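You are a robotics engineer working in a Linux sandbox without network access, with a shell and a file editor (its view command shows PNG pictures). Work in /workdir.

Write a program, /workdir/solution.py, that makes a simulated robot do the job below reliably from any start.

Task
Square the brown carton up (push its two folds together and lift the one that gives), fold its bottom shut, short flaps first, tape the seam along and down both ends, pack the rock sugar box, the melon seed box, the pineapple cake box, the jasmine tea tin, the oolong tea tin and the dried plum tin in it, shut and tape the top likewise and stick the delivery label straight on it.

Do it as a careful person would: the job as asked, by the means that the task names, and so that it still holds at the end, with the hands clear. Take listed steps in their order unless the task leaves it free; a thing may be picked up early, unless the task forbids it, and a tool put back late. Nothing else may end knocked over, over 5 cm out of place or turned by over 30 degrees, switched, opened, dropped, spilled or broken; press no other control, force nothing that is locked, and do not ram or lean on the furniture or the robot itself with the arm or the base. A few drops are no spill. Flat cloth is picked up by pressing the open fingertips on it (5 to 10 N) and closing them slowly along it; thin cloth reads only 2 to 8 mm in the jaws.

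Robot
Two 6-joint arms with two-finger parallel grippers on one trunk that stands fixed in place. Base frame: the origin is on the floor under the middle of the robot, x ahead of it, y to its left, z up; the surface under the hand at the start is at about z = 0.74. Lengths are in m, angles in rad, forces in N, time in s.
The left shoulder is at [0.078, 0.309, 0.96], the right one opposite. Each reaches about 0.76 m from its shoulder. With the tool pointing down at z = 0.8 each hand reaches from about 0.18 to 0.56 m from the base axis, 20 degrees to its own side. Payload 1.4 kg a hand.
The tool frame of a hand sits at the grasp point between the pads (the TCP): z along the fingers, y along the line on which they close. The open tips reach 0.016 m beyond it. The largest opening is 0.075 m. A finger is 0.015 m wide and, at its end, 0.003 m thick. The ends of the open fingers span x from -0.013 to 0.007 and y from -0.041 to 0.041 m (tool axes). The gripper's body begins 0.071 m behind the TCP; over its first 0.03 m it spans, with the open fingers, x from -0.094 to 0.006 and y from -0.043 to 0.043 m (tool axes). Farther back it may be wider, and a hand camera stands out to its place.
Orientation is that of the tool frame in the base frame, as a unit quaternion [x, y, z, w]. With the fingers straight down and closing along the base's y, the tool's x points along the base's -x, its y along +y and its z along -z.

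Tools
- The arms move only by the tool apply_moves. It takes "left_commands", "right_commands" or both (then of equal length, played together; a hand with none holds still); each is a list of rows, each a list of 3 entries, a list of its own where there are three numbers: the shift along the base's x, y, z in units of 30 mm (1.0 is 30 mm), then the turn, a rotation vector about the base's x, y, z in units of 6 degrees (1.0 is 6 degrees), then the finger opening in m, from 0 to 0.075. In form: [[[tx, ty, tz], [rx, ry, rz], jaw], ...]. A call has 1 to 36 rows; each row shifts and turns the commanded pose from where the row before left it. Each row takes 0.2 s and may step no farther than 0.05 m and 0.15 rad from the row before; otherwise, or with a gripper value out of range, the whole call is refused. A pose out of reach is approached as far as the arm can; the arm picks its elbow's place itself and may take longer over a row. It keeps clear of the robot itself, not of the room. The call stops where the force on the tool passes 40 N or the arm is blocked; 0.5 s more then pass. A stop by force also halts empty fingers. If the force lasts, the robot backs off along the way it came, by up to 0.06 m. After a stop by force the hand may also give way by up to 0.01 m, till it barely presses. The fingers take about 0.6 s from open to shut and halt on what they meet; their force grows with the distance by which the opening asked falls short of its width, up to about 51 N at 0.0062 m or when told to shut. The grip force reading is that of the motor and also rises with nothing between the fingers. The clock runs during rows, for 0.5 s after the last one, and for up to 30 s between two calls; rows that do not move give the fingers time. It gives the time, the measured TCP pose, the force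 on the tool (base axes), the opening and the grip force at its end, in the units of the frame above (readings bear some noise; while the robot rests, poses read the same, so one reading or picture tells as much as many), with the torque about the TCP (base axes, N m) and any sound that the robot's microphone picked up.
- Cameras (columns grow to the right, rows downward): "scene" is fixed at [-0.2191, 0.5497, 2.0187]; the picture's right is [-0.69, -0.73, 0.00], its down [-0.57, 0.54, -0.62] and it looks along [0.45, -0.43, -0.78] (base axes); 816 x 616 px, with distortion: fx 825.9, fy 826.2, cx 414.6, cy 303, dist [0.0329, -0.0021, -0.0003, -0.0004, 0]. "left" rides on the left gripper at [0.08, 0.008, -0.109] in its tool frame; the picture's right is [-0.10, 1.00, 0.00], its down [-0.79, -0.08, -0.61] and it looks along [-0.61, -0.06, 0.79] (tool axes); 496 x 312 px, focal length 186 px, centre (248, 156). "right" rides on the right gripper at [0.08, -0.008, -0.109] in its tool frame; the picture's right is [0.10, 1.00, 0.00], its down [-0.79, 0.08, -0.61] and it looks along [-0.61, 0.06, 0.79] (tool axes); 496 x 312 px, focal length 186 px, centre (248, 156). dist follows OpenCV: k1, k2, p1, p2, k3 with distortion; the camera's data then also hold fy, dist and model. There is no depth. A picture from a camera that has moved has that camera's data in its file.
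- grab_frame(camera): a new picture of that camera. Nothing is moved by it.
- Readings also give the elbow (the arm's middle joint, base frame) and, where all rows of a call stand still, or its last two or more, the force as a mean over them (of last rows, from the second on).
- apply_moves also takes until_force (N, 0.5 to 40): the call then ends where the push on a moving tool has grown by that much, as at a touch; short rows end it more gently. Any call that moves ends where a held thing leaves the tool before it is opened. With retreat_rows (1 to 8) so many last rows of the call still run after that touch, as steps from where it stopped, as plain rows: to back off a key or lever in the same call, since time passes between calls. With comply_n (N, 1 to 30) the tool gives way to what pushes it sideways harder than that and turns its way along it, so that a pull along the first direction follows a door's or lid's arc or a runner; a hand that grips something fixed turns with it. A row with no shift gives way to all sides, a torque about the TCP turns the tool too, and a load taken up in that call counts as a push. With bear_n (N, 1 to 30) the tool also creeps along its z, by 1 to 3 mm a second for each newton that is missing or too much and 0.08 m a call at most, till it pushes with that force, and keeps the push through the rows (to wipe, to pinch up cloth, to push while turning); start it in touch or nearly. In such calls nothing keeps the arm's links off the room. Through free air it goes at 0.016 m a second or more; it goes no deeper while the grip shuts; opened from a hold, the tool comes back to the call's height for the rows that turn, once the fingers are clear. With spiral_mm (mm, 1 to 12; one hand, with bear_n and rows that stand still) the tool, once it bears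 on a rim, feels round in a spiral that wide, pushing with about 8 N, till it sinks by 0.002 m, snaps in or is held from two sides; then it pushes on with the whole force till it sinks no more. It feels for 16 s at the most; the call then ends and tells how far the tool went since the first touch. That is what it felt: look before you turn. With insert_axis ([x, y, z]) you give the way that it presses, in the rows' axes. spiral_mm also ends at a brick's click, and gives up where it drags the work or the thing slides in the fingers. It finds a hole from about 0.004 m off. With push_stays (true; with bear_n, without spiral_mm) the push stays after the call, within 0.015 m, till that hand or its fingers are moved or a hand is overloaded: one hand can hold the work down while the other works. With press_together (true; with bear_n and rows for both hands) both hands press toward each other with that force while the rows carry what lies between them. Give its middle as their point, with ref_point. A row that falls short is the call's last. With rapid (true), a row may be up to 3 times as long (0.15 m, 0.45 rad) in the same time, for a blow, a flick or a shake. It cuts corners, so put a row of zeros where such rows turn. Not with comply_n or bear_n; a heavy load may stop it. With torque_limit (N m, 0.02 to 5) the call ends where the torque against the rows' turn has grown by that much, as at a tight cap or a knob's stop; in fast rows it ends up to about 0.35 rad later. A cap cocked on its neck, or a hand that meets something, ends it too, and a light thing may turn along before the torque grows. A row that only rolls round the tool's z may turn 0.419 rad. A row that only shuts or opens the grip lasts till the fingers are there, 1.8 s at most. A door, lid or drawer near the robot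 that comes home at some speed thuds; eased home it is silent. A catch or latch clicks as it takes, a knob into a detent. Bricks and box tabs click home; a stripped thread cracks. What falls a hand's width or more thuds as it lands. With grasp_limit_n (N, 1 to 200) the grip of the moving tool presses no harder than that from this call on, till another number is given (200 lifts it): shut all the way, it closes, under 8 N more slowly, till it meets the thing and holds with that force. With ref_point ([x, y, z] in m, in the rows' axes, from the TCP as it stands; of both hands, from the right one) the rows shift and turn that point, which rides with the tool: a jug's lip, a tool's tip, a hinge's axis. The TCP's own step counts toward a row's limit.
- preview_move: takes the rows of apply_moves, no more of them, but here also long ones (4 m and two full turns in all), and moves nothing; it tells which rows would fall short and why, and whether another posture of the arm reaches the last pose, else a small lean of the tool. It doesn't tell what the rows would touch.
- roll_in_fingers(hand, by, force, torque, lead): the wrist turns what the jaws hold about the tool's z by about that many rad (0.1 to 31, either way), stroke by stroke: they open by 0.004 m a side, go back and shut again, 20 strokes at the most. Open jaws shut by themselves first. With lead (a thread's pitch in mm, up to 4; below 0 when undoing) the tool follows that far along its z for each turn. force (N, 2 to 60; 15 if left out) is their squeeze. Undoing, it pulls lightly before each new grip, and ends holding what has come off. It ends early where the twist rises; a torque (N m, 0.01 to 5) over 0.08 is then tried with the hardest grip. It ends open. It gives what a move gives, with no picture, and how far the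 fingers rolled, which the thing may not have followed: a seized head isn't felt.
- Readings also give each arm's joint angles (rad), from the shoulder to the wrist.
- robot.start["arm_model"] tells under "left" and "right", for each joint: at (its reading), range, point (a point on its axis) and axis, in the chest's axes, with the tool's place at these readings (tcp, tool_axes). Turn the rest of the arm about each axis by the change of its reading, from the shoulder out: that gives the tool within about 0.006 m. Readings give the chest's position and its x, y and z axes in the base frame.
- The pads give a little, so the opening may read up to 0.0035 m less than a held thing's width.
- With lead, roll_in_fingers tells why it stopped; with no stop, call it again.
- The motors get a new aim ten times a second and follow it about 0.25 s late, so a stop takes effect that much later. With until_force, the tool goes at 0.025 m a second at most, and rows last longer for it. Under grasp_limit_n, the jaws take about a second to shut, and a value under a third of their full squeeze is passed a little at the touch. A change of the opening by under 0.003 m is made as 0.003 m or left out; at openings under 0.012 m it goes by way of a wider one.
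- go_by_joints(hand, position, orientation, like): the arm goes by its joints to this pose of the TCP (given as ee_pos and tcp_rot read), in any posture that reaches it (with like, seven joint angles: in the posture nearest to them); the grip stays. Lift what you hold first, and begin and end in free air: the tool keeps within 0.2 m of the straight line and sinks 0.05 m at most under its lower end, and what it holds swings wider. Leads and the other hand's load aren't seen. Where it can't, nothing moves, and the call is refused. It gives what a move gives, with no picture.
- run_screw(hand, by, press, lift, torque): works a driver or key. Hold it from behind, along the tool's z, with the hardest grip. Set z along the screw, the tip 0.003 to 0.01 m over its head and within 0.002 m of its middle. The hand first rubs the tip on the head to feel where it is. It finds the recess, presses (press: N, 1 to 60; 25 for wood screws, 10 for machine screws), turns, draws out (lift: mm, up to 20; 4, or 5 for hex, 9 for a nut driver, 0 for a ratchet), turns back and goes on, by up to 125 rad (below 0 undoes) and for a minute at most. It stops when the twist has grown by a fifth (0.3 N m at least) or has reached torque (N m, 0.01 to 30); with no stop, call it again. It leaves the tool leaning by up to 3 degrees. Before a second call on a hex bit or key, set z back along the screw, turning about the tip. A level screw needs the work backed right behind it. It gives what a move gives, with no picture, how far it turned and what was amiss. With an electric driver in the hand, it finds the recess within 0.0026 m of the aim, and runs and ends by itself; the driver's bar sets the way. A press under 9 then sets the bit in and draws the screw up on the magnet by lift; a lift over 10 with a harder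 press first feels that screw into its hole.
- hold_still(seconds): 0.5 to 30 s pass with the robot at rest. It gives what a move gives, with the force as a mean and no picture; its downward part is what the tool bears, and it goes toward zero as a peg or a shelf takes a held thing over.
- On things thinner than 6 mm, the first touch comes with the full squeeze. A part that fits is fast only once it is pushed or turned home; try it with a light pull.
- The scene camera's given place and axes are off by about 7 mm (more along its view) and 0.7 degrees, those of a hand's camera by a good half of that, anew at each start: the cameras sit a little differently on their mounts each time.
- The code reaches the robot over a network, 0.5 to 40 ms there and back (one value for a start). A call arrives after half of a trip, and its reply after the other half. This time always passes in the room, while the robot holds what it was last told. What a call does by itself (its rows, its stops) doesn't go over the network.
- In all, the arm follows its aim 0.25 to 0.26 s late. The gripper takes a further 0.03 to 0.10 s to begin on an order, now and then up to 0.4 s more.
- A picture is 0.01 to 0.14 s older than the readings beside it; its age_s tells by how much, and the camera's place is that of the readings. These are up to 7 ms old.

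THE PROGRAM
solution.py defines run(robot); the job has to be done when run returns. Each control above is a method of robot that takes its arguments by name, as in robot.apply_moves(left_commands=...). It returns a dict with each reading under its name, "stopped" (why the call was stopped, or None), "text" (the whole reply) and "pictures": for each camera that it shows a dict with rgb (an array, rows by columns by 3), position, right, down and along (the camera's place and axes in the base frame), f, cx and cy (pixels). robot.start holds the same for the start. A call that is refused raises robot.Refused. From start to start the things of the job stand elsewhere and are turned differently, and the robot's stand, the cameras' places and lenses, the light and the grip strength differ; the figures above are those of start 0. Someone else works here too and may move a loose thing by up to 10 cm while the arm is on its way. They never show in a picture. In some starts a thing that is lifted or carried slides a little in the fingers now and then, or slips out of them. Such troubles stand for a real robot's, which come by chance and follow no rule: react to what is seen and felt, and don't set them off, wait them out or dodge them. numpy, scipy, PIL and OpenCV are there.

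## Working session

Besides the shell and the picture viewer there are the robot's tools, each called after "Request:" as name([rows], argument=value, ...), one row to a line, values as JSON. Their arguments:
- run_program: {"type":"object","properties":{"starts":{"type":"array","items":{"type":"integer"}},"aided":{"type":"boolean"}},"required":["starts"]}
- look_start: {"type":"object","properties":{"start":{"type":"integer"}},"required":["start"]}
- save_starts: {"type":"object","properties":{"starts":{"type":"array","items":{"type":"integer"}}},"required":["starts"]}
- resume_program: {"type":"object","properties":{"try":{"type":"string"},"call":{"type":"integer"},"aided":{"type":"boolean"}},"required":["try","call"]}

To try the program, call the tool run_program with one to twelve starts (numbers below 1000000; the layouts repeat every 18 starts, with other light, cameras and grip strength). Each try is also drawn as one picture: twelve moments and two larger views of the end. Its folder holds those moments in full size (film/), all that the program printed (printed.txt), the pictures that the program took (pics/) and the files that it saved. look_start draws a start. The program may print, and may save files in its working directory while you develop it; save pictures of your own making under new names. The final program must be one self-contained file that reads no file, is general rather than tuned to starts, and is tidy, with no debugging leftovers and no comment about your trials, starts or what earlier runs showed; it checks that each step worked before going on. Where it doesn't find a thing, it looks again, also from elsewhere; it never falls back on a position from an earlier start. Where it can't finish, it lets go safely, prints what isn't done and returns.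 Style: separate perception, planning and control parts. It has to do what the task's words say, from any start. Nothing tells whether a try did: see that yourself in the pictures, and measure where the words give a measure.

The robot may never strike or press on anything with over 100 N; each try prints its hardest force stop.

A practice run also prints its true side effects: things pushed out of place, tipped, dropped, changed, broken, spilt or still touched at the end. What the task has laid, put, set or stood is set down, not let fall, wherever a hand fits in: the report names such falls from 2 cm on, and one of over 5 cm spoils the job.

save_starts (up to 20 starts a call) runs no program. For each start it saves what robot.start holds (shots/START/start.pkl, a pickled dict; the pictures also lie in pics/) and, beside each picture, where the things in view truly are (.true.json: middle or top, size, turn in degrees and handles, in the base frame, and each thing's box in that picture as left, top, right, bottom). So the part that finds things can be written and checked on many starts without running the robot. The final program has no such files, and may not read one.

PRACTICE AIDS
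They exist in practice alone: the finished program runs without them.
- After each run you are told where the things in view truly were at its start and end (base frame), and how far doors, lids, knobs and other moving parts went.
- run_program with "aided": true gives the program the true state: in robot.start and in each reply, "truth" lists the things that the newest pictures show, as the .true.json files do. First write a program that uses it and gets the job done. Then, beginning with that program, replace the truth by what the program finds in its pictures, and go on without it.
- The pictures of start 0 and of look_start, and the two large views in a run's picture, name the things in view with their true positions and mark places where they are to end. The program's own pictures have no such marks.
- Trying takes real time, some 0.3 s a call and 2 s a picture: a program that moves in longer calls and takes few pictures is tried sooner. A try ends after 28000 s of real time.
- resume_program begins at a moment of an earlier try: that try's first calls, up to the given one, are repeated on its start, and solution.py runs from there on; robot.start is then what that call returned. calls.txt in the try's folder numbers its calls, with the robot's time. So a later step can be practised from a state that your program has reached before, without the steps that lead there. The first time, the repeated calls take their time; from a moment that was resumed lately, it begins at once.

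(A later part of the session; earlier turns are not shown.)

```bash
cd /workdir && cat src/d_vision.py
```

```text
# ======================================================================================
# Perception: pictures
# ======================================================================================

# Colours as (log red / green, log green / blue), from pale to deep, once the table has its own colour.
COLOURS = {'table': [(0.07, 0.19)], 'white': [(0.0, 0.02)], 'brown': [(0.23, 0.35), (0.38, 0.62), (0.44, 0.85)],
           'blue': [(-0.16, -0.21), (-0.7, -0.57)], 'yellow': [(0.14, 0.65), (0.26, 1.7)],
           'orange': [(0.44, 0.4), (0.64, 0.72), (0.76, 1.4)], 'green': [(-0.2, 0.22), (-0.62, 0.5)],
           'red': [(0.58, 0.1), (1.15, 0.14)], 'purple': [(0.17, -0.28), (0.45, -0.72)]}
EDGE_BIAS = 0.5     # pixels by which the brighter side of an edge seems to spread


def chroma(rgb):
    logs = np.log(np.maximum(rgb, 0) + 0.015)
    return np.stack([logs[..., 0] - logs[..., 1], logs[..., 1] - logs[..., 2]], axis=-1)


@functools.cache
def colour_chart(colour):
    """For chromas from -2 to 2 in steps of 0.01: how surely each is the named colour."""
    grid = np.stack(np.mgrid[-200:201, -200:201], axis=-1) / 100
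    distance = {}
    for name, line in COLOURS.items():
        shades = [shade for a, b in zip(line, line[1:]) for shade in np.linspace(a, b, 12)] or line
        distance[name] = np.min([np.linalg.norm(grid - shade, axis=-1) for shade in shades], axis=0)
    mine = distance.pop(colour)
    return np.clip(0.5 + (np.min(list(distance.values()), axis=0) - mine) / 0.12, 0, 1)


def likeness(rgb, colour):
    """How surely (0 to 1) each pixel has the named colour; the table has a brightness of about 0.5."""
    c, light = chroma(rgb), rgb.max(axis=-1)
    if colour == 'dark':
        return np.clip((0.36 - light) / 0.1, 0, 1) * np.clip(3.5 - 10 * np.linalg.norm(c + vec(0.03, 0.1), axis=-1), 0, 1)
    index = np.clip(100 * c + 200.5, 0, 400).astype(int)
    darkest = {'white': 0.6, 'table': 0.2}.get(colour, 0.06)
    return colour_chart(colour)[index[..., 0], index[..., 1]] * np.clip(0.5 + 4 * (light / darkest - 1), 0, 1)


@dataclass
class View:
    """A colour-balanced picture with its camera; hidden marks the pixels that the robot may cover."""
    rgb: np.ndarray
    position: np.ndarray
    axes: np.ndarray
    focal: np.ndarray
    centre: np.ndarray
    lens: np.ndarray
    hidden: np.ndarray = None

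    @classmethod
    def of(cls, picture):
        return cls(picture['rgb'].astype(np.float32) / 255, vec(*picture['position']),
                   np.column_stack([picture['right'], picture['down'], picture['along']]),
                   vec(picture['f'], picture.get('fy', picture['f'])), vec(picture['cx'], picture['cy']) - 0.5,
                   vec(*picture.get('dist', [0] * 5)), np.zeros(picture['rgb'].shape[:2], np.uint8))

    def depth(self, points):
        return (points - self.position) @ self.axes[:, 2]

    def project(self, points):
        local = (np.atleast_2d(points) - self.position) @ self.axes
        x, y = (local[:, :2] / np.maximum(local[:, 2:], 1e-3)).T
        if self.lens.any():
            k1, k2, p1, p2, k3 = self.lens
            r = np.minimum(x * x + y * y, 1.0)
            gain = 1 + r * (k1 + r * (k2 + r * k3))
            x, y = x * gain + 2 * p1 * x * y + p2 * (r + 2 * x * x), y * gain + p1 * (r + 2 * y * y) + 2 * p2 * x * y
        return np.column_stack([x, y]) * self.focal + self.centre

    def rays(self, pixels):
        flat = (np.atleast_2d(pixels) - self.centre) / self.focal
        if self.lens.any():
            flat = cv2.undistortPoints(flat[:, None], np.eye(3), self.lens)[:, 0]
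        rays = np.column_stack([flat, np.ones(len(flat))]) @ self.axes.T
        return rays / np.linalg.norm(rays, axis=1, keepdims=True)

    def on_level(self, pixels, z):
        rays = self.rays(pixels)
        return self.position + rays * (z - self.position[2]) / np.minimum(rays[:, 2:], -1e-3)

    def is_open(self, pixels):
        """Whether pixels lie in the picture and clear of the robot."""
        height, width = self.hidden.shape
        column, row = np.moveaxis(np.rint(np.clip(pixels, -1, 9999)).astype(int), -1, 0)
        inside = (column > 0) & (column < width - 1) & (row > 0) & (row < height - 1)
        return inside & (self.hidden[row * inside, column * inside] == 0)

    def shows(self, points):
        return (self.depth(points) > 0.03) & self.is_open(self.project(points))

    def sample(self, pixels):
        """Colours at an array (rows, columns, 2) of pixel places."""
        return cv2.remap(self.rgb, pixels.astype(np.float32), None, cv2.INTER_LINEAR, borderMode=cv2.BORDER_REPLICATE)

    def hide(self, corners, border):
        """Mark as hidden what a convex body with these corners covers."""
        ahead = list(zip(corners, self.depth(corners) - 0.01))
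        points = [p for p, d in ahead if d > 0]
        points += [p + (q - p) * d / (d - e) for p, d in ahead for q, e in ahead if d > 0 >= e]
        if points:
            hull = cv2.convexHull(self.project(np.array(points)).astype(np.int32))
            cv2.fillConvexPoly(self.hidden, hull, 1)
            cv2.polylines(self.hidden, [hull], True, 1, 2 * border)

    def hide_own_hand(self, p, R, jaw):
        for side in (1, -1):
            self.hide(p + (FINGER_CORNERS + jaw / 2 * Y) * vec(1, side, 1) @ R.T, 6)
        palm = Block(vec(-0.044, 0, -0.078), vec(0.051, max(0.045, jaw / 2 + 0.025), 0.02), np.eye(3))
        self.hide(p + palm.corners() @ R.T, 6)

    def hide_balls(self, balls):
        for ball, pixel, depth in zip(balls, self.project(balls[:, :3]), self.depth(balls[:, :3])):
            distance = norm(ball[:3] - self.position)
            if depth > max(ball[3], cos(65) * distance):
                radius = self.focal[0] * (ball[3] + 0.012) * distance / depth ** 2
                cv2.circle(self.hidden, np.rint(pixel).astype(int).tolist(), int(radius), 1, -1)


def table_gains(view):
    """Factors for red, green and blue that give the table its standard colour, or None if too little shows."""
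    spots = np.array([[x, y, TABLE] for x in np.arange(0.3, 0.72, 0.008) for y in np.arange(-0.6, 0.15, 0.008)])
    spots = spots[view.shows(spots)]
    if len(spots) < 400:
        return None
    rgb = view.sample(view.project(spots[::1 + len(spots) // 900])[None])[0]
    shades = np.column_stack([chroma(rgb), 0.2 * np.log(rgb[:, 1] + 0.015)])
    # the table is the commonest shade, counted together with the carton, which is redder by a known amount
    alike, board = (np.linalg.norm(shades[:, None] + offset - shades, axis=-1) < 0.07 for offset in (0, (0.16, 0.15, -0.03)))
    score = alike.mean(axis=1) + np.minimum(board.mean(axis=1), 4 * alike.mean(axis=1))
    score -= 0.5 * np.linalg.norm(shades[:, :2] - COLOURS['table'][0], axis=1)
    table = alike[score.argmax()]
    for _ in range(4):
        table = np.linalg.norm(shades - shades[table].mean(axis=0), axis=1) < 0.07
    if table.mean() < 0.15:
        return None
    red, blue = COLOURS['table'][0] - shades[table, :2].mean(axis=0)
    return (0.47 / np.median(rgb[table, 1]) * np.exp(vec(red, 0, -blue))).astype(np.float32)


# ======================================================================================
# Perception: fitting outlines
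# ======================================================================================

class Outline:
    """Points on the outlines of some solids as a view shows them, with the picture's edges near each."""

    def __init__(self, view, solids, reach):
        owner, local, tangent = self._points(view, solids)
        self.owner, self.local = owner, local
        points = self.points(solids)
        rays = points - view.position
        distance = np.linalg.norm(rays, axis=1)
        keep = view.shows(points) & (points[:, 2] > TABLE - 0.004)
        for i, solid in enumerate(solids):
            keep &= (owner == i) | (solid.reach_of_rays(view.position, rays / distance[:, None]) > distance - 0.004)
        self.owner, self.local, points, tangent = owner[keep], local[keep], points[keep], tangent[keep]
        self.pixels = view.project(points)
        self.offsets, self.weights, self.normals = np.zeros((0, 4)), np.zeros((0, 4)), np.zeros((0, 2))
        if len(points):
            along = view.project(points + 1e-4 * tangent) - self.pixels
            self.normals = np.column_stack([along[:, 1], -along[:, 0]]) / np.linalg.norm(along, axis=1, keepdims=True)
            middles = np.array([solid.middle for solid in solids])[self.owner]
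            inward = view.project(points + 1e-3 * (middles - points)) - self.pixels
            self.normals *= -np.sign((inward * self.normals).sum(axis=1, keepdims=True))
            self._find_edges(view, solids, reach)

    @staticmethod
    def _points(view, solids):
        owner, local, tangent = [0], [NONE + 99], [X]
        for i, solid in enumerate(solids):
            shape, eye = solid.shape, (view.position - solid.middle) @ solid.axes
            facing = shape.normals @ eye > shape.offsets
            rim = shape.edges[facing[shape.edges[:, 2]] != facing[shape.edges[:, 3]]] if solid.colour else []
            for a, b, _, _ in rim:
                a, b = shape.corners[a], shape.corners[b]
                count = int(view.focal[0] * norm(np.cross(a - eye, b - eye)) / norm((a + b) / 2 - eye) ** 2 / 5 + 0.7)
                count = min(count, 40) if norm(b - a) > 1.2 * BOARD else 0
                owner += [i] * count
                local += [a + (b - a) * (k + 0.5) / count for k in range(count)]
                tangent += [solid.axes @ (b - a) / norm(b - a)] * count
        return np.array(owner), np.array(local), np.array(tangent)

    def points(self, solids):
        axes = np.array([solid.axes for solid in solids])[self.owner]
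        return np.array([solid.middle for solid in solids])[self.owner] + np.einsum('nij,nj->ni', axes, self.local)

    def _behind(self, view, solids):
        """For each point: whether its own colour lies beyond it, and whether that is the same flat face."""
        rays = view.rays(self.pixels + 3 * self.normals)
        reaches = np.array([solid.reach_of_rays(view.position, rays) for solid in solids])
        beyond, hit = reaches.argmin(axis=0), np.isfinite(reaches.min(axis=0))
        colours = np.array([str(solid.colour) for solid in solids])
        faces, middles = np.array([s.axes[:, 2] for s in solids]), np.array([s.middle for s in solids])
        alike = hit & (colours[beyond] == colours[self.owner])
        level = (np.abs((faces[beyond] * faces[self.owner]).sum(axis=1)) > 0.95) & (
            np.abs(((middles[beyond] - middles[self.owner]) * faces[self.owner]).sum(axis=1)) < 0.008)
        return colours[self.owner], alike, alike & level

    def _find_edges(self, view, solids, reach):
        """Keep, for each point, the four likeliest edges along its normal."""
        colours, inner, flush = self._behind(view, solids)
        steps = np.arange(-reach - 4, reach + 5)
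        line = self.pixels[:, None] + steps[:, None] * self.normals[:, None]
        side = self.normals[:, None, ::-1] * vec(1.3, -1.3)
        rgb = sum(view.sample(line + k * side) for k in (-1, 0, 1)) / 3
        own = np.zeros(rgb.shape[:2])
        for colour in set(colours):
            own[colours == colour] = likeness(rgb[colours == colour], colour)
        step = np.linalg.norm(rgb[:, 2:] - rgb[:, :-2], axis=-1) / ((rgb[:, 2:] + rgb[:, :-2]).mean(axis=-1) / 2 + 0.1)
        before, at, after = step[:, 2:-4], step[:, 3:-3], step[:, 4:-2]
        inside, outside = (own[:, :-8] + own[:, 1:-7] + own[:, 2:-6]) / 3, (own[:, 7:-1] + own[:, 8:]) / 2
        clear = view.is_open(line)
        weight = (np.clip(at / 0.12 - 0.25, 0, 1) * ((at >= before) & (at > after)) * clear[:, 2:-6] * clear[:, 6:-2]
                  * np.clip(1.5 * inside, 0, 1) * np.where(inner[:, None], 0.6 * outside, 1 - 0.9 * outside))
        offset = steps[4:-4] + 0.5 * (before - after) / np.minimum(before - 2 * at + after, -1e-6)
        offset += EDGE_BIAS * np.where(colours == 'white', -1, 1)[:, None]
        best = np.argsort(-weight * (1 - 0.3 * np.abs(steps[4:-4]) / reach), axis=1)[:, :4]
        self.offsets = np.clip(np.take_along_axis(offset, best, 1), -reach - 1, reach + 1)[~flush]
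        self.weights = np.take_along_axis(weight, best, 1)[~flush]
        self.owner, self.local, self.pixels, self.normals, self.inner = (
            a[~flush] for a in (self.owner, self.local, self.pixels, self.normals, inner))

    def share(self):
        """How much of it lies on edges of the picture."""
        return (self.weights * np.exp(-0.5 * (self.offsets / 1.2) ** 2)).max(axis=1).sum() / max(len(self.pixels), 12)

    def shifts(self, view, solids):
        """How far each point has moved along its normal, in pixels, with the view and solids changed."""
        return ((view.project(self.points(solids)) - self.pixels) * self.normals).sum(axis=1)


@dataclass
class Fit:
    values: np.ndarray
    spread: np.ndarray      # how far off each value may still be
    found: float            # how many outline points lie on an edge of the picture
    points: int

    @property
    def share(self):
        return self.found / max(self.points, 12)


def fit_outlines(scene, guess, spread, reaches=(16, 6, 3), tries=300, matched=None, misses=lambda values: ()):
    """The values near guess for which scene(values), a list of (view, solids), best fits its pictures.

    Outlines that have been matched to their edges already may be given for the first round. Other
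    measurements come in as misses(values), each in units of its own scatter.
    """
    guess, spread = np.asarray(guess, float), np.asarray(spread, float)
    size, chance = len(guess), np.random.default_rng(0)
    at, fit = np.zeros(size), Fit(guess, spread, 0, 0)
    for reach in reaches:
        outlines = matched or [Outline(view, solids, reach) for view, solids in scene(guess + at * spread)]
        matched = None
        offsets, weights = (np.vstack([getattr(o, name) for o in outlines]) for name in ('offsets', 'weights'))
        if len(offsets) < 6:
            break
        nudged = guess + (at + 0.01 * np.eye(size, size + 1, 1).T) * spread
        shifts = np.column_stack([np.concatenate([o.shifts(*seen) for o, seen in zip(outlines, scene(v))]) for v in nudged])
        offsets, slopes = offsets - shifts[:, :1], (shifts[:, 1:] - shifts[:, :1]) / 0.01
        missed = np.column_stack([vec(*misses(values)) for values in nudged])
        rates = (missed[:, 1:] - missed[:, :1]) / 0.01

        def support(step, width):
            return weights * np.exp(-0.5 * ((offsets - (step @ slopes.T)[..., None]) / width) ** 2)

        def worth(step, width):
            return 0.5 * support(step, width).max(axis=-1).sum(axis=-1) - 0.5 * ((at + step) ** 2).sum(axis=-1)

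        def climb(step, width):
            while True:
                for _ in range(4):
                    pull = support(step, width)
                    pull /= (pull.sum(axis=1, keepdims=True) + 0.15) * (2 * width ** 2)
                    normal = (slopes.T * pull.sum(axis=1)) @ slopes + rates.T @ rates + np.eye(size)
                    step = np.linalg.solve(normal, slopes.T @ (pull * offsets).sum(axis=1) - rates.T @ missed[:, 0] - at)
                if width <= 1:
                    return step, normal
                width = max(1.0, 0.6 * width)

        starts = [(np.zeros(size), reach / 2), (np.zeros(size), 1.5)]
        if tries and reach > 4:
            steps = chance.normal(0, 1, (tries, size))
            steps /= np.maximum(1, np.sqrt(((steps @ slopes.T) ** 2).mean(axis=1, keepdims=True)) / (0.7 * reach))
            starts += [(step, reach / 5) for step in steps[np.argsort(-worth(steps, reach / 5))[:4]]]
        step, normal = max((climb(*start) for start in starts), key=lambda result: worth(result[0], 1.2))
        at = at + step
        fit = Fit(guess + at * spread, spread * np.sqrt(np.diag(np.linalg.inv(normal))),
                  float(support(step, 1.2).max(axis=1).sum()), len(offsets))
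    return fit
```

```bash
cd /workdir && cat src/d_wfind.py
```

```text
# ======================================================================================
# Perception: finding things
# ======================================================================================

SCENE = 'scene'
SURE = 0.45         # share of an outline that has to lie on edges of the pictures


def placed(thing, values):
    return replace(thing, place=vec(values[0], values[1], thing.place[2]), yaw=values[2])


def hiding(things):
    return [replace(solid, colour=None) for solid in solids_of(things)]


def fit_thing(make, guess, spread, views, others):
    """The thing, made from values that begin with its place, whose outline fits best; and the fit.

    Each view is allowed a small error of its own, in height and in its line of sight.
    """
    cover, thing, size = hiding(others), make(guess), len(guess)

    def scene(values):
        solids = make(values).solids() + cover
        return [(replace(view, position=view.position + error[0] * Z, centre=view.centre + error[1:]), solids)
                for view, error in zip(views, values[size:].reshape(-1, 3))]

    views = [view for view in views if any(view.shows(solid.block().corners()).any() for solid in thing.solids())]
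    reach = max([view.focal[0] * 2 * spread[0] / norm(thing.place - view.position) for view in views] + [7])
    fit = fit_outlines(scene, [*guess] + [0, 0, 0] * len(views), [*spread] + [0.0025, 0.6, 0.6] * len(views),
                       (int(min(reach, 24)), 5, 3) if views else ())
    return make(fit.values), fit


def refine(thing, views, others=(), shift=0.012, spin=8.0):
    """The thing in the place nearby where its outline fits best, and the fit."""
    if isinstance(thing, Gun) and thing.on_edge():     # it may lean any way
        gun, fit = fit_thing(lambda values: Gun(at_height(values[:3], TABLE), *values[2:5]),
                             [*thing.place[:2], thing.yaw, thing.roll, thing.rise], [shift, shift, spin, 12, 12], views, others)
        if abs(sin(gun.roll)) > 0.3:
            return gun, fit
        thing = Gun(gun.place, gun.yaw, 180 * (cos(gun.roll) < 0))
    return fit_thing(functools.partial(placed, thing), [*thing.place[:2], thing.yaw], [shift, shift, spin], views, others)


def colour_spots(thing):
    """By colour: points spread over the solids of a thing and points on the table around it, about its place."""
    solids, spots = [s for s in placed(thing, NONE).solids() if s.colour and s.block().half[:2].max() > 0.02], {}
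    for solid in solids:
        half = solid.shape.corners.max(axis=0) * (0.75 if solid.block().is_round else 0.92)
        steps = [np.linspace(-h, h, min(6, max(2, round(h / 0.012)))) if h > 0.006 else [h] for h in half]
        steps[2] = steps[2][-1:] if solid.axes[2, 2] > 0.9 else steps[2]
        spots.setdefault(solid.colour, []).extend(solid.middle + solid.axes @ p for p in itertools.product(*steps))
    corners = np.vstack([solid.block().corners() for solid in solids])
    around = [at_height(corners[(corners @ heading(a)).argmax()] + 0.025 * heading(a), TABLE) for a in range(15, 360, 30)]
    return {colour: (np.array(points[::1 + len(points) // 40]), np.array(around)) for colour, points in spots.items()}


def likely_places(thing, views, low, high, yaws, step):
    """The places (x, y, yaw) where the pictures show all the colours of a thing and not around it, best first."""
    grid = np.array(list(itertools.product(np.arange(low[0], high[0], step), np.arange(low[1], high[1], step), [0])))

    def mean_at(view, shown, spots):
        points = (grid[:, None] + spots).reshape(-1, 3)
        column, row = np.clip(view.project(points) + 1.5, 0, vec(*shown.shape[::-1]) - 1).astype(int).T
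        return shown[row, column].reshape(len(grid), -1).mean(axis=1)

    by_colour = []
    for colour, (spots, around) in colour_spots(thing).items():
        by_colour.append(np.zeros((len(yaws), len(grid))))
        for view in views:
            own = likeness(view.rgb, colour)
            inside, outside = np.pad((own - 0.3) * (view.hidden == 0), 1), np.pad(own * (view.hidden == 0), 1)
            for i, R in enumerate(turn(Z, yaw) for yaw in yaws):
                by_colour[-1][i] += mean_at(view, inside, spots @ R.T) - 0.7 * mean_at(view, outside, around @ R.T)
    scores = np.mean(by_colour, axis=0) + np.min(by_colour, axis=0)
    while scores.max() > 0.05:
        i, k = np.unravel_index(scores.argmax(), scores.shape)
        yield vec(grid[k, 0], grid[k, 1], yaws[i])
        scores[:, np.linalg.norm(grid - grid[k], axis=1) < 0.045] = 0


def search(thing, views, low, high, yaws, others=(), step=0.012):
    """Look for a thing anywhere between two corners; None if it isn't seen."""
    thing = replace(thing, place=TABLE * Z)
    squarish = isinstance(thing, Feeder) or isinstance(thing, Good) and not thing.is_round     # its colour tells no yaw
    spins = (-45, 0, 45, 90) if squarish else (0,)
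    found = []
    for values in itertools.islice(likely_places(thing, views, low, high, yaws, step), 3):
        found += [refine(placed(thing, values + spin * Z), views, others, 0.012, 12) for spin in spins]
    found = [(candidate, fit) for candidate, fit in found if fit.share > SURE and not any(
        block.distance(candidate.place + 0.015 * Z) < 0.005 for block in blocks_of(others))]
    return max(found, key=lambda pair: pair[1].found * pair[1].share)[0] if found else None


def is_sure(fit):
    return fit.share > SURE and fit.found > 14 and fit.spread[:2].max() < 0.002


def find_again(thing, views, others, shift=0.01, spin=5.0):
    """The thing near its last place or, if it has been moved, a little way off; None if it isn't seen well."""
    turns = (0, 90) if isinstance(thing, Good) and not thing.is_round else (0,)     # a box is nearly square
    found, fit = max((refine(replace(thing, yaw=thing.yaw + by), views, others, shift, spin) for by in turns),
                     key=lambda pair: pair[1].share)
    if fit.share < 0.65:
        yaws = thing.yaw + (np.zeros(1) if isinstance(thing, Good) else np.arange(-48, 49, 8))
        moved = search(thing, views, thing.place - 0.15, thing.place + 0.15, yaws, others)
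        if moved is not None:
            found, fit = max((found, fit), refine(moved, views, others, 0.01, 5), key=lambda pair: pair[1].share)
    return found if is_sure(fit) else None


def find_fallen(thing, views, others):
    """The thing anywhere on the table, whichever way up; None if it isn't seen."""
    yaws = np.zeros(1) if isinstance(thing, Good) else np.arange(-180, 180, 12)
    found = filter(None, (search(lying, views, (0.15, -0.85), (0.9, 0.5), yaws, others, 0.015) for lying in thing.ways_up()))
    found, fit = max((refine(candidate, views, others, 0.01, 5) for candidate in found), default=(None, None),
                     key=lambda pair: pair[1].found * pair[1].share ** 2)
    return found if found and is_sure(fit) else None


def refine_carton(carton, views, others):
    """Like refine, but the carton's shear and the angles of its folded flaps are fitted as well."""
    if isinstance(carton, FlatCarton):
        return refine(carton, views, others)

    def make(values):
        return replace(placed(carton, values), shear=values[3], flaps=dict(zip(carton.flaps, np.minimum(values[4:8], 96))))

    rigid = carton.taped or max(carton.flaps.values()) > 30
    return fit_thing(make, [*carton.place[:2], carton.yaw, carton.shear, *carton.flaps.values()],
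                     [0.012, 0.012, 5, 1 if rigid else 7] + [
                         0.1 if carton.is_shut() else 8 if 5 < angle < 88 else 2 for angle in carton.flaps.values()],
                     views, others)


def find_carton(guesses, views, others):
    """The carton in the likeliest of several shapes, near their places or a little way off; None if it isn't seen."""
    def worth(pair):
        """In doubt, a flap counts as less folded."""
        return pair[1].found * pair[1].share * (1 - 0.0006 * sum(getattr(pair[0], 'flaps', UNFOLDED).values()))

    found, fit = max((refine_carton(guess, views, others) for guess in guesses), key=worth)
    if fit.share < SURE + 0.05:
        moved = [refine_carton(placed(guess, values), views, others) for guess in guesses
                 for values in itertools.islice(likely_places(guess, views, guess.place - 0.16, guess.place + 0.16,
                                                              guess.yaw + np.arange(-48, 49, 8), 0.016), 1)]
        found, fit = max([(found, fit)] + moved, key=worth)
    found, fit = refine_carton(found.flattened() if found.shear < 8 else found, views, others)
    if isinstance(found, Carton):       # so slight a lean can't be told from none
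        found = found.with_flaps(**{side: 0.0 for side, angle in found.flaps.items() if abs(angle) < 6})
    return found if fit.share > SURE and fit.spread[:2].max() < 0.002 else None


def find_label(carton, views):
    """The label on the carton's top; None if it isn't seen there."""
    label, fit = max((refine(label_on(carton, half), views, [carton], 0.015, 6) for half in (-1, 1)),
                     key=lambda pair: pair[1].found * pair[1].share)
    return label if fit.share > SURE and fit.found > 14 else None


def in_sight(eye, spots, facing, things):
    """Which of the spots, on a face that looks one way, can be seen from a point."""
    distance = np.linalg.norm(spots - eye, axis=1)
    rays = (spots - eye) / distance[:, None]
    return np.all([rays @ facing < -0.25] + [s.reach_of_rays(eye, rays) > distance - 0.012 for s in solids_of(things)], axis=0)


def colours_at(view, spots):
    return view.sample(view.project(spots)[None])[0]


def colour_share(view, spots, colour, things):
    """How many of the spots that a view shows from above have a colour; None if it shows too few."""
    shown = view.shows(spots) & in_sight(view.position, spots, Z, things)
    return likeness(colours_at(view, spots[shown]), colour).mean() if shown.mean() > 0.3 else None


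def tape_shown(view, carton, spots, facing):
    """Which of the spots on the carton a view shows with tape on them, which is deeper in colour than the board."""
    lanes = [spots + off * carton.across for off in (-0.05, -0.008, 0.008, 0.05)]
    depth = [chroma(colours_at(view, lane)).sum(axis=1) for lane in lanes]
    shown = np.all([view.shows(lane) for lane in lanes], axis=0) & in_sight(view.position, spots, facing, [carton])
    least = np.interp(unit(view.position - spots[0]) @ facing, (0.4, 0.7), (0.09, 0.22))     # at a slant, it is paler
    return shown & (np.minimum(depth[1], depth[2]) - (depth[0] + depth[3]) / 2 > least)


def confirmed(things, views):
    """Those of the named things whose outlines the views bear out."""
    def is_seen(name):
        solids = things[name].solids() + hiding(thing for other, thing in things.items() if other != name)
        outlines = [Outline(view, solids, 3) for view in views]
        return sum(o.share() * len(o.pixels) for o in outlines) > SURE * sum(len(o.pixels) for o in outlines)

    return {name: thing for name, thing in things.items() if is_seen(name)}


def find_on_table(views, known):
    """Add to the known things, by name, those that the views show."""
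    wanted = [('carton', FlatCarton(NONE, 0), (0.2, -0.55), (0.7, 0.15), np.arange(-150, -29, 6), 0.02),
              ('gun', Gun(NONE, 0), (0.25, -0.85), (0.75, -0.25), np.arange(-180, 180, 12), 0.016),
              ('feeder', Feeder(NONE, 0), (0.4, -0.45), (0.9, 0.3), np.arange(-60, 61, 12), 0.014)]
    wanted += [(good.name, good, (0.15, -0.3), (0.9, 0.55), [0], 0.01) for good in GOODS]
    known = dict(known)
    for name, thing, low, high, yaws, step in wanted:
        thing = known.get(name) or search(thing, views, low, high, yaws, list(known.values()), step)
        if thing is not None:
            known[name] = thing
    return known


class TableMap:
    """Where the table is, and what stands on it apart from the known things."""
    LOW, CELL, SHAPE = vec(0.1, -0.95), 0.01, (85, 155)

    def __init__(self, views, things):
        cells = np.indices(self.SHAPE).reshape(2, -1).T
        spots = np.column_stack([self.LOW + self.CELL * cells, np.full(len(cells), TABLE)])
        solids = solids_of(things)
        votes, seen = np.zeros(len(spots)), np.zeros(len(spots))
        for view in views:
            rays = spots - view.position
            clear = view.shows(spots) & (rays[:, 2] < -0.3 * np.linalg.norm(rays, axis=1))
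            for solid in solids:
                clear[clear] = solid.reach_of_rays(view.position, rays[clear]) > 1
            rgb = view.sample(view.project(spots).reshape(*self.SHAPE, 2)).reshape(-1, 3)
            votes += clear * likeness(rgb, 'table') * (rgb.max(axis=1) < 0.68)
            seen += clear
        under = np.min([block.distance(spots) for block in blocks_of(things)], axis=0) < 0.025
        bare = ((votes > 0.45 * seen) | under).reshape(self.SHAPE).astype(np.uint8)
        bare = cv2.morphologyEx(bare, cv2.MORPH_OPEN, np.ones((4, 4), np.uint8))
        parts = cv2.connectedComponents(bare, connectivity=4)[1]
        top = parts == np.bincount(parts[under.reshape(self.SHAPE) & (parts > 0)]).argmax()
        self.top = cv2.fillConvexPoly(np.zeros_like(bare), cv2.convexHull(cv2.findNonZero(top.astype(np.uint8))), 1)
        taken = (seen.reshape(self.SHAPE) > 0) & (bare == 0) & (np.maximum.accumulate(
            cv2.erode(self.top, np.ones((7, 7), np.uint8)), axis=0) > 0)
        self.taken = cv2.morphologyEx(taken.astype(np.uint8), cv2.MORPH_OPEN, np.ones((4, 4), np.uint8))
        self.room = cv2.distanceTransform(self.top, cv2.DIST_L2, 3) * self.CELL

    def room_at(self, points):
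        """How far points are from the table's edge."""
        cells = np.rint((np.atleast_2d(points)[:, :2] - self.LOW) / self.CELL).astype(int)
        return self.room[tuple(np.clip(cells, 0, np.array(self.SHAPE) - 1).T)]

    def blocks(self, strip=6):
        """The unknown things, each reaching from its front to the far side: tools beside the work, boards behind it."""
        blocks = []
        for first in range(0, self.SHAPE[1] - strip, strip):
            rows = np.flatnonzero(self.taken[:, first:first + strip].sum(axis=1) >= strip / 2)
            if len(rows):
                front = self.LOW + self.CELL * vec(rows[0], first + strip / 2 - 0.5)
                is_beside = self.top[:rows[0]].any(axis=1).sum() * self.CELL < 0.38
                blocks.append(standing_block(front + vec(0.3, 0), (0.6, strip * self.CELL, 0.15 if is_beside else 0.3)))
        return blocks


# ======================================================================================
# Perception: calibration
# ======================================================================================

TOUCH_GIVE = 0.0022     # how far arm and fingertips give, unread, when they bear on the table


@dataclass
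class Shot:
    """A picture with its camera as given, and the joint readings of the arm that carries it."""
    camera: str
    view: View
    joints: np.ndarray = None


class Calibration:
    """How the arms and the cameras truly stand: eleven errors for each arm, then six for each camera."""
    SPREAD = np.concatenate([[0.015, 0.015, 0.015, 0.05, 0.04, 0.04, 0.004, 0.004, 0.004, 0.012, 0.012]] * 2
                            + [[0.0006, 0.0006, 0.001] + [0.004] * 3] * 2 + [[0.007, 0.007, 0.012] + [0.012] * 3])

    def __init__(self, values=np.zeros(len(SPREAD))):
        self.values = values
        self.arm = {LEFT: Arm(LEFT, values[:11]), RIGHT: Arm(RIGHT, values[11:22])}
        self.mount = dict(zip((LEFT, RIGHT, SCENE), values[22:].reshape(3, 6)))

    def view(self, shot):
        view, error = shot.view, self.mount[shot.camera]
        position, axes = view.position + view.axes @ error[:3], view.axes @ from_rotvec(error[3:])
        if shot.camera != SCENE:
            (p0, R0), (p, R) = ideal_pose(shot.camera, shot.joints), self.arm[shot.camera].pose(shot.joints)
            position, axes = p + R @ R0.T @ (position - p0), R @ R0.T @ axes
        return replace(view, position=position, axes=axes)


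def mount_shift(shots):
    """How far a hand's camera sits from its given place, by the outline of the open fingers in all its pictures."""
    view, s = shots[0].view, SIDE[shots[0].camera]
    light = np.mean([shot.view.rgb.mean(axis=2) for shot in shots], axis=0)
    edges = np.linspace(GRIPPER_EDGES[:, 0], GRIPPER_EDGES[:, 1], 9).reshape(-1, 3) * vec(1, s, 1)
    poses = [(*ideal_pose(shot.camera, shot.joints), shot.view) for shot in shots]
    local = np.mean([(p + edges @ R.T - seen.position) @ seen.axes for p, R, seen in poses], axis=0)
    pixels = (local[:, :2] / local[:, 2:]).reshape(9, -1, 2)
    along = np.tile(pixels[-1] - pixels[0], (9, 1))
    outward = s * along[:, ::-1] * vec(1, -1) / np.linalg.norm(along, axis=1, keepdims=True)
    shift, grid = NONE, np.array(list(itertools.product(range(-7, 8), range(-7, 8), range(-11, 12))))
    for step, blur in ((0.0015, 2.5), (0.0003, 1.0)):
        moved = local - (shift + step * grid)[:, None]
        pixels = moved[..., :2] / moved[..., 2:] * view.focal + view.centre
        blurred = replace(view, rgb=cv2.GaussianBlur(light, (0, 0), blur))
        contrast = blurred.sample(pixels + blur * outward) - blurred.sample(pixels - blur * outward)
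        shift = shift + step * grid[np.sqrt(np.maximum(contrast, 0)).sum(axis=1).argmax()]
    return shift


def match_freely(view, solids, pivot):
    """The outline of solids, matched to a picture whose camera may be well off; None if there is no match."""
    def scene(values):
        E = from_rotvec(values[3:])
        return [(replace(view, position=pivot + values[:3] + E @ (view.position - pivot), axes=E @ view.axes), solids)]

    fit = fit_outlines(scene, np.zeros(6), [0.018] * 3 + [0.05] * 3, (32, 10, 4), 1500)
    return Outline(*scene(fit.values)[0], 3) if fit.share > 0.5 and fit.found > 25 else None


def calibrate(shots, things, scene_view, touches=()):
    """Fit the errors of the arms and cameras, and the places of the things, to all the pictures at once.

    The scene view is the one in which the things were placed. Touches are hands with their joint readings
    while their shut fingers bore on the table.
    Returns the calibration, the things and how many pictures of each camera agreed.
    """
    given, size = Calibration(np.zeros_like(Calibration.SPREAD)), len(Calibration.SPREAD)
    for hand in SIDE:
        given.mount[hand][:3] = mount_shift([shot for shot in shots if shot.camera == hand])
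    solids = solids_of(things.values())
    matches = [(shot, Outline(scene_view, solids, 4) if shot.camera == SCENE else
                match_freely(given.view(shot), solids, ideal_pose(shot.camera, shot.joints)[0])) for shot in shots]
    matches = [(shot, outline) for shot, outline in matches if outline is not None]

    def unpack(values):
        return Calibration(values[:size]), {name: placed(thing, pose) for (name, thing), pose
                                            in zip(things.items(), values[size:].reshape(-1, 3))}

    def scene_of(chosen):
        def scene(values):
            calibration, moved = unpack(values)
            solids = solids_of(moved.values())
            return [(calibration.view(shot), solids) for shot in chosen]
        return scene

    def misses(values):
        arm = Calibration(values[:size]).arm
        return [(lowest_of_tips(*arm[hand].pose(q)) - TABLE + TOUCH_GIVE) / 0.0008 for hand, q in touches]

    guess = np.concatenate([given.values] + [[*thing.place[:2], thing.yaw] for thing in things.values()])
    spread = np.concatenate([Calibration.SPREAD] + [[0.03, 0.03, 10]] * len(things))
    used, outlines = zip(*matches)
    fit = fit_outlines(scene_of(used), guess, spread, (40, 6, 3, 3), 0, outlines, misses)
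    agreed = dict.fromkeys((LEFT, RIGHT, SCENE), 0)
    for shot, (view, solids) in zip(shots, scene_of(shots)(fit.values)):
        agreed[shot.camera] += int(Outline(view, solids, 3).share() > SURE)
    return *unpack(fit.values), agreed
```

```bash
cd /workdir && cat dev/o.sh; cat dev/xj.py | head -80; grep -n "def views" -A25 dev/*.py | head -50; cat src/i_setup.py
```

```text
#!/bin/bash
# o.sh : run python from stdin with the dry harness
cd /workdir/dev; export OMP_NUM_THREADS=1
{ echo "from dry import *"; cat; } | python3 -
from drv import *
def first(w,a):
    w.manoeuvre(folding_short(w.carton,RIGHT,135),'x'); w.inspect()
def jam(side,at=(2,4,5,6)):
  def exp(w,a):
    c=w.carton; legs=w.planner().choose(folding_short(c,side,135),c)[0]
    w.perform(legs[:7]); w.shots=[]; ims=[]
    def shot(tag):
        r=a.picture(side); s=a.picture(SCENE); o=a.picture(OTHER[side])
        v=w.eyes.calibration.view(Shot(SCENE,View.of(s),None)); m=v.project(c.top()[None])[0].astype(int)
        im=np.pad(s['rgb'],((200,200),(200,200),(0,0)))[m[1]+200-104:m[1]+200+104,m[0]+200-150:m[0]+200+150]
        ims.append(np.hstack([r['rgb'][::-1,::-1],o['rgb'][::-1,::-1],cv2.resize(im,(450,312))])); print(tag,tstate(w))
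    try:
      for i,x in enumerate(legs[7].chains[side]+legs[8].chains[side][:2]):
        a.go(side,x,rows=4); e=a.tip(side)-x.point; F=a.force(side)
        print(i,'tip',np.round((a.tip(side)-c.hinge(side)[0])@c.axes()*1e3),'e',np.round(e@c.axes()*1e3),'F',np.round(F@c.axes()),'other F',np.round(a.force(OTHER[side])@c.axes()))
        if i in at: shot(i)
    finally: cv2.imwrite('sheet.png',np.vstack(ims)[:,:,::-1])
  return exp

def lab(w,a):
    feeder=w.find('feeder',RIGHT); w.park()
    print('feeder',feeder,[ (k,v['centre'],v['yaw']) for k,v in a.robot.T.items() if 'label' in k])
    legs=w.planner('feeder','carton').choose(taking_label(feeder,RIGHT,-90),feeder,0)[0]
    call=a._call
    def cl(m,**k):
        r=call(m,**k); print('  ',m,len(k.get('right_commands',[])),'q',np.round(a.joints(RIGHT),2),'F',np.round(r['right_ft_force']),'tip',np.round(a.tip(RIGHT)*1e3),'w',r['right_width'],r['stopped']); return r
    a._call=cl
    for i,leg in enumerate(legs):
        print(i,np.round(leg.chains[RIGHT][-1].point*1e3))
        try: w.perform([leg])
        except Trouble as e: print(e)
        if i>=2: w.eyes.look(RIGHT)
    a._call=call

def drops(w,a):
    """drop the gun on its way to the carton, several times"""
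    import os
    s=int(os.getcwd().split('start')[-1]); rng=np.random.default_rng(s); left=[0.95,0.75,0.55,0.99]; rng.shuffle(left); left=left[:3]
    play=a._play
    def g():
        t=a.robot.T['red tape gun']; return f"true {np.round(np.array(t['centre'])*1e3).astype(int)} y{t['yaw']:.0f} t{t['tilt']} hz{t['handles'][0][2]:.3f}"
    def p(paths):
        path=paths.get(RIGHT,[])
        if w.gun_taken and len(path)>25 and len(paths)==1 and left:
            k=int(left.pop()*len(path)); last=path[k-1]
            try: play({RIGHT:path[:k]+[(last[0],last[1],0.06)]*4+[last]*4})
            except Trouble as e: print('G   drop:',e)
            print('G dropped at',k,'of',len(path),'call',a.robot.n); raise Slipped('dropped')
        play(paths)
    a._play=p; find=w.find
    def f(n,*x,**k):
        r=find(n,*x,**k)
        if n=='gun' and w.gun_fell: print(f'G  saw {np.round(r.pose()[0]*1e3).astype(int)} y{wrap(r.yaw):.0f} roll {r.roll:.0f} rise {r.rise:.0f} |',g(),'call',a.robot.n)
        return r
    w.find=f
    try: w.attempt(w.tape,tries=7)
    finally: del w.find; del a._play
dev/full.py:2875:    def views_of(self, spots, facing=Z):
dev/full.py-2876-        """Views of spots on a face, one after the other: the scene camera's, then those of the free hands."""
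dev/full.py-2877-        self.park()
dev/full.py-2878-        yield self.eyes.look(SCENE)
dev/full.py-2879-        options = facing_viewpoints({hand: self.space(hand) for hand in SIDE}, spots, facing, self.others())
dev/full.py-2880-        for hand, q in options[:1] + options[len(options) // 3:][:1]:
dev/full.py-2881-            self.travel_to(hand, q, OPEN)
dev/full.py-2882-            view = self.eyes.look(hand)
dev/full.py-2883-            self.park(hand)
dev/full.py-2884-            yield view
dev/full.py-2885-
dev/full.py-2886-    def is_there(self, good):
dev/full.py-2887-        """Whether the top of a good, or the label, shows its colour where it is believed to be."""
dev/full.py-2888-        spots = good.top_spots()
dev/full.py-2889-        shares = (colour_share(view, spots, good.colour, self.others()) for view in self.views_of(spots))
dev/full.py-2890-        return any(share is not None and share > 0.25 for share in shares)
dev/full.py-2891-
dev/full.py-2892-    def refresh(self):
dev/full.py-2893-        """Notice, in a picture of the whole table, which things have been moved."""
dev/full.py-2894-        view = self.eyes.look(SCENE)
dev/full.py-2895-        for name, thing in list(self.things.items()):
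dev/full.py-2896-            outline = Outline(view, thing.solids() + hiding(self.others(name)), 3)
dev/full.py-2897-            if name != 'carton' and len(outline.pixels) > 10 and outline.share() < SURE:
dev/full.py-2898-                self.things[name] = find_again(thing, [view], self.others(name)) or thing
dev/full.py-2899-                if self.things[name] is thing:
dev/full.py-2900-                    with contextlib.suppress(Trouble):
--
dev/h.py:69:def views(run):
dev/h.py-70-    return [(n,c,replace(v,rgb=v.rgb.astype(np.float32)),th,T) for n,c,v,th,T in pickle.load(open(f'/workdir/runs/{run}/views.pkl','rb'))]
dev/h.py-71-def session(robot,path,body):
dev/h.py-72-    w=wload(robot,path); watch(w)
dev/h.py-73-    try: body(w,w.arms)
dev/h.py-74-    except Trouble as e: print('TROUBLE',e,'|',' < '.join(f'{f.name}:{f.lineno}' for f in traceback.extract_tb(e.__traceback__)[:0:-1]),'call',w.arms.robot.n)
dev/h.py-75-    finally: dump(w)
dev/h.py-76-def diag(P,legs,carton,lim=0.5):
dev/h.py-77-    balls,cm,work=dict(P.resting),dict(P.resting),blocks_of([carton]); ps={}
dev/h.py-78-    for i,leg in enumerate(legs):
dev/h.py-79-        later=work if leg.after is None else blocks_of([leg.after]); bad={}
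dev/h.py-80-        if leg.swept and P.room_for(*leg.swept)/0.02<lim: print(' leg',i,'swept',round(P.room_for(*leg.swept),3))
dev/h.py-81-        for k,ws in enumerate(zip(*leg.chains.values())):
dev/h.py-82-            for h,w in zip(leg.chains,ws):
dev/h.py-83-                s=Space(P.arms[h],P.blocks+work*(leg.speed==0),balls[OTHER[h]],P.loads[h],work if later is work else ())
dev/h.py-84-                q=s.arm.joints(w.p,w.R)[0]; qa,room=s.arm.aims(w,s.load); b=balls[h]=s.arm.balls(q,w.jaw,s.load); c=s.clearance(q,w.jaw,leg.speed==0)
dev/h.py-85-                if room/0.3<min(lim,bad.get(h+'q',(9,))[0]): bad[h+'q']=(room/0.3,f'#{k} q {np.degrees(q).round()} aim {np.degrees(qa).round()}')
dev/h.py-86-                ps[h]=norm(w.force)>4; cm[h]=s.arm.commanded_balls(w,s.load) if ps[h] or s.load else b
dev/h.py-87-                if any(ps.values()):
dev/h.py-88-                    al=allowed(cm[h],cm[OTHER[h]])/0.012
dev/h.py-89-                    if al<min(lim,bad.get(h+'a',(9,))[0]): bad[h+'a']=(al,f'#{k} allowed; apart {apart(cm[h],cm[OTHER[h]]):.3f}')
dev/h.py-90-                if c/0.02<min(lim,bad.get(h+'c',(9,))[0]):
dev/h.py-91-                    b=b[:-4]; g=box_distance((b[None,:,:3]-s.middles[:,None])@s.axes,s.halves[:,None],s.rounds)-b[:,3]; m=np.unravel_index(np.abs(g-c).argmin(),g.shape)
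# ======================================================================================
# The job: setting the carton up, shutting and taping it
# ======================================================================================

TAPING_PLACE = vec(0.44, -0.14, TABLE)
FOLDED = {LEFT: 72, RIGHT: 45, FAR: 33, NEAR: 33}   # a flap that rests at this angle is folded well enough


class Setting(Carrying):
    """The steps that are done to the carton. Each goes on from what is seen, so that it can be tried again."""

    tape_begun = False      # whether the seam that is worked on may have some tape on it
    gun_taken = None        # how the gun lay, while it is in the hand
    gun_fell = False

    def make_room(self, work, stance, enough, planner=None, least=0.0):
        """Slide the carton to where some work is comfortable, and on from there if it ends too far off.

        The stance is the best place and yaw for the work, and the leeway in the yaw.
        """
        self.clear_space()
        for share in (1, 0.6, 0.3):
            route = (planner or self.planner)().way_to_work(self.carton, stations_near(self.carton, *stance), work,
                                                            least * (share == 1), share * enough, self.planner())
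            if not route:
                return
            with contextlib.suppress(NoRoom):       # the carton may have missed a stop on its way
                for goal in route:
                    self.manoeuvre(shifting(self.carton, moved_to(self.carton, goal)), 'move the carton')
                    self.inspect()

    def square_up(self):
        if self.carton.lying and self.carton.shear < 68:
            self.make_room(lambda c: [(squaring(c), c)], (MIDDLE - 0.02 * Y, -96, 20), 0.4)
            self.manoeuvre(squaring(self.carton), 'square the carton up')
            if self.inspect(*self.shapes).shear < 68:
                raise Trouble('the carton is not square yet')

    def roll(self):
        self.make_room(lambda c: [(rolling(c), c)], (MIDDLE, -88, 20), 0.35)
        before = self.carton
        self.manoeuvre(rolling(before), 'roll the carton')
        if self.inspect(before).lying == before.lying:
            raise Trouble('the carton has not rolled')

    def stand_up(self):
        if self.carton.lying:
            self.square_up()
            self.roll()

    def turn_over(self):
        while self.carton.lying or not self.carton.taped:
            self.roll()

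    def fold_short_flaps(self):
        """Goods under the right flap keep it from being bent in as far as the left one."""
        farthest = {RIGHT: 92 if self.packed else 135, LEFT: 135}
        due = [side for side in farthest if self.carton.flaps[side] < FOLDED[side]]
        for i, side in enumerate(due):
            self.make_room(lambda c: [(folding_short(c, later, farthest[later]), c) for later in due[i:]],
                           (MIDDLE + 0.03 * Y, -88, 25), 0.2 if i else 0.35)
            self.manoeuvre(folding_short(self.carton, side, farthest[side]), f'fold the {side} flap')
            if self.inspect().flaps[side] < FOLDED[side]:
                raise Trouble(f'the {side} flap has sprung back')

    def fold_long_flaps(self):
        """They are folded where the carton can still be moved once there is no upright flap to hold it by."""
        def work(carton):
            folded = carton.with_flaps(near=46, far=46)
            return [*((folding_long(carton, later), carton) for later in due[i:]), (shoving(folded, folded), folded)]

        due = [side for side in (FAR, NEAR) if self.carton.flaps[side] < FOLDED[side]]
        for i, side in enumerate(due):
            self.make_room(work, (TAPING_PLACE, -55, 32), 0.2 if i else 0.35)
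            self.manoeuvre(folding_long(self.carton, side), f'fold the {side} flap')
            if self.inspect().flaps[side] < FOLDED[side]:
                raise Trouble(f'the {side} flap has sprung back')

    def slide_gun(self, goal, slack):
        """Slide the gun until it is near enough to a goal."""
        for _ in range(7):
            gun = self.things['gun']
            if norm(gun.place - goal.place) + 0.0014 * abs(wrap(gun.yaw - goal.yaw)) < slack:
                return
            self.park()
            self.perform(gun_toward(self.planner('gun'), gun, goal), 'gun')
            self.park(RIGHT)
            self.find('gun', RIGHT)
        raise Trouble('the tape gun does not go where it should')

    def right_gun(self):
        """Find the gun after a fall, and put it back on its plate. Its handle has to pivot in the grip if it is flipped."""
        for _ in range(6):
            gun = self.find('gun', RIGHT, fallen=True)
            self.gun_fell = bool(gun.roll)
            if not self.gun_fell:
                return
            self.park()
            self.arms.limit_grip(RIGHT, FULL_GRIP if gun.on_edge() else 24)
            self.perform(gun_righting(self.planner('gun'), gun, self.gun_home), 'gun')
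            self.arms.limit_grip(RIGHT)
            self.park(RIGHT)
        raise Trouble('the tape gun does not lie on its plate')

    def put_gun_home(self):
        if self.gun_fell or self.find('gun', RIGHT).roll:
            self.right_gun()
        self.slide_gun(self.gun_home, 0.03)

    def take_gun(self):
        self.slide_gun(gun_staging(self.planner('gun'), self.find('gun', RIGHT)), 0.012)
        self.manoeuvre(taking_gun(self.things['gun']), 'take the tape gun', 'gun')
        grasp, self.arms.load[RIGHT] = self.arms.here(RIGHT), TAPING_GRIP.load()
        self.gun_taken = self.things.pop('gun')
        self.perform([move(RIGHT, grasp.shifted(0.01 * Z), grasp.shifted(0.03 * Z), rows=4, width=HANDLE_WIDTH)])

    def put_gun_down(self):
        """Lay the gun back as it lay."""
        down = TAPING_GRIP.waypoint(*self.gun_taken.pose())
        self.park(LEFT)
        self.perform([reach(RIGHT, down.shifted(0.03 * Z)), move(RIGHT, down.shifted(0.012 * Z), rows=4, exact=True),
                      move(RIGHT, down.shifted(0.002 * Z), rows=4, width=HANDLE_WIDTH)])
        self.arms.load[RIGHT], self.things['gun'], self.gun_taken = None, self.gun_taken, None
        self.perform([move(RIGHT, down, rows=4), release(RIGHT, replace(down, jaw=0.05)),
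                      move(RIGHT, down.shifted(0.085 * Z, jaw=0.05))])

    def free_hands(self):
        """The gun is laid down first. If it has slipped out of the fingers, it is looked for later."""
        if self.gun_taken and self.arms.width(RIGHT) > HANDLE_WIDTH[0] / 2:
            self.draw_back(RIGHT)
            self.back_off(LEFT)
            self.put_gun_down()
        elif self.gun_taken:
            self.things['gun'] = replace(self.gun_taken, place=at_height(self.arms.pose(RIGHT)[0], TABLE))
            self.gun_taken, self.gun_fell = None, True
        super().free_hands()

    def is_taped(self):
        """Whether tape shows all along the seam and down both ends."""
        for spots, facing in self.carton.tape_spots():
            covered = np.zeros(len(spots), bool)
            for view in self.views_of(spots, facing):
                covered |= tape_shown(view, self.carton, spots, facing)
                if covered.all():
                    break
            if covered.mean() < 0.8:
                return False
        return True

    def lay_tape(self):
        """With the gun in hand, run it over the seam. Where tape lies already, none is heard to come off the roll."""
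        sound = None if self.tape_begun else 'rip'
        self.tape_begun, self.arms.sounds = True, []
        self.manoeuvre(taping(self.carton, sound), 'tape the seam', floor=-0.3)

    def taping_planner(self):
        planner = self.planner('carton', 'gun')
        planner.loads = {LEFT: None, RIGHT: TAPING_GRIP.load()}
        return planner

    def tape(self):
        if self.gun_fell:
            self.put_gun_home()
        if not (self.carton.is_shut() and self.is_taped()):
            self.fold_long_flaps()
            self.make_room(lambda c: [(taping(c), c)], (TAPING_PLACE, -46, 18), 0.45, self.taping_planner)
            self.take_gun()
            self.lay_tape()
            self.put_gun_down()
            if not self.inspect(self.carton.with_flaps(near=55, far=55)).is_shut() or not self.is_taped():
                raise Trouble('the seam is not taped')
        self.tape_begun = False
```

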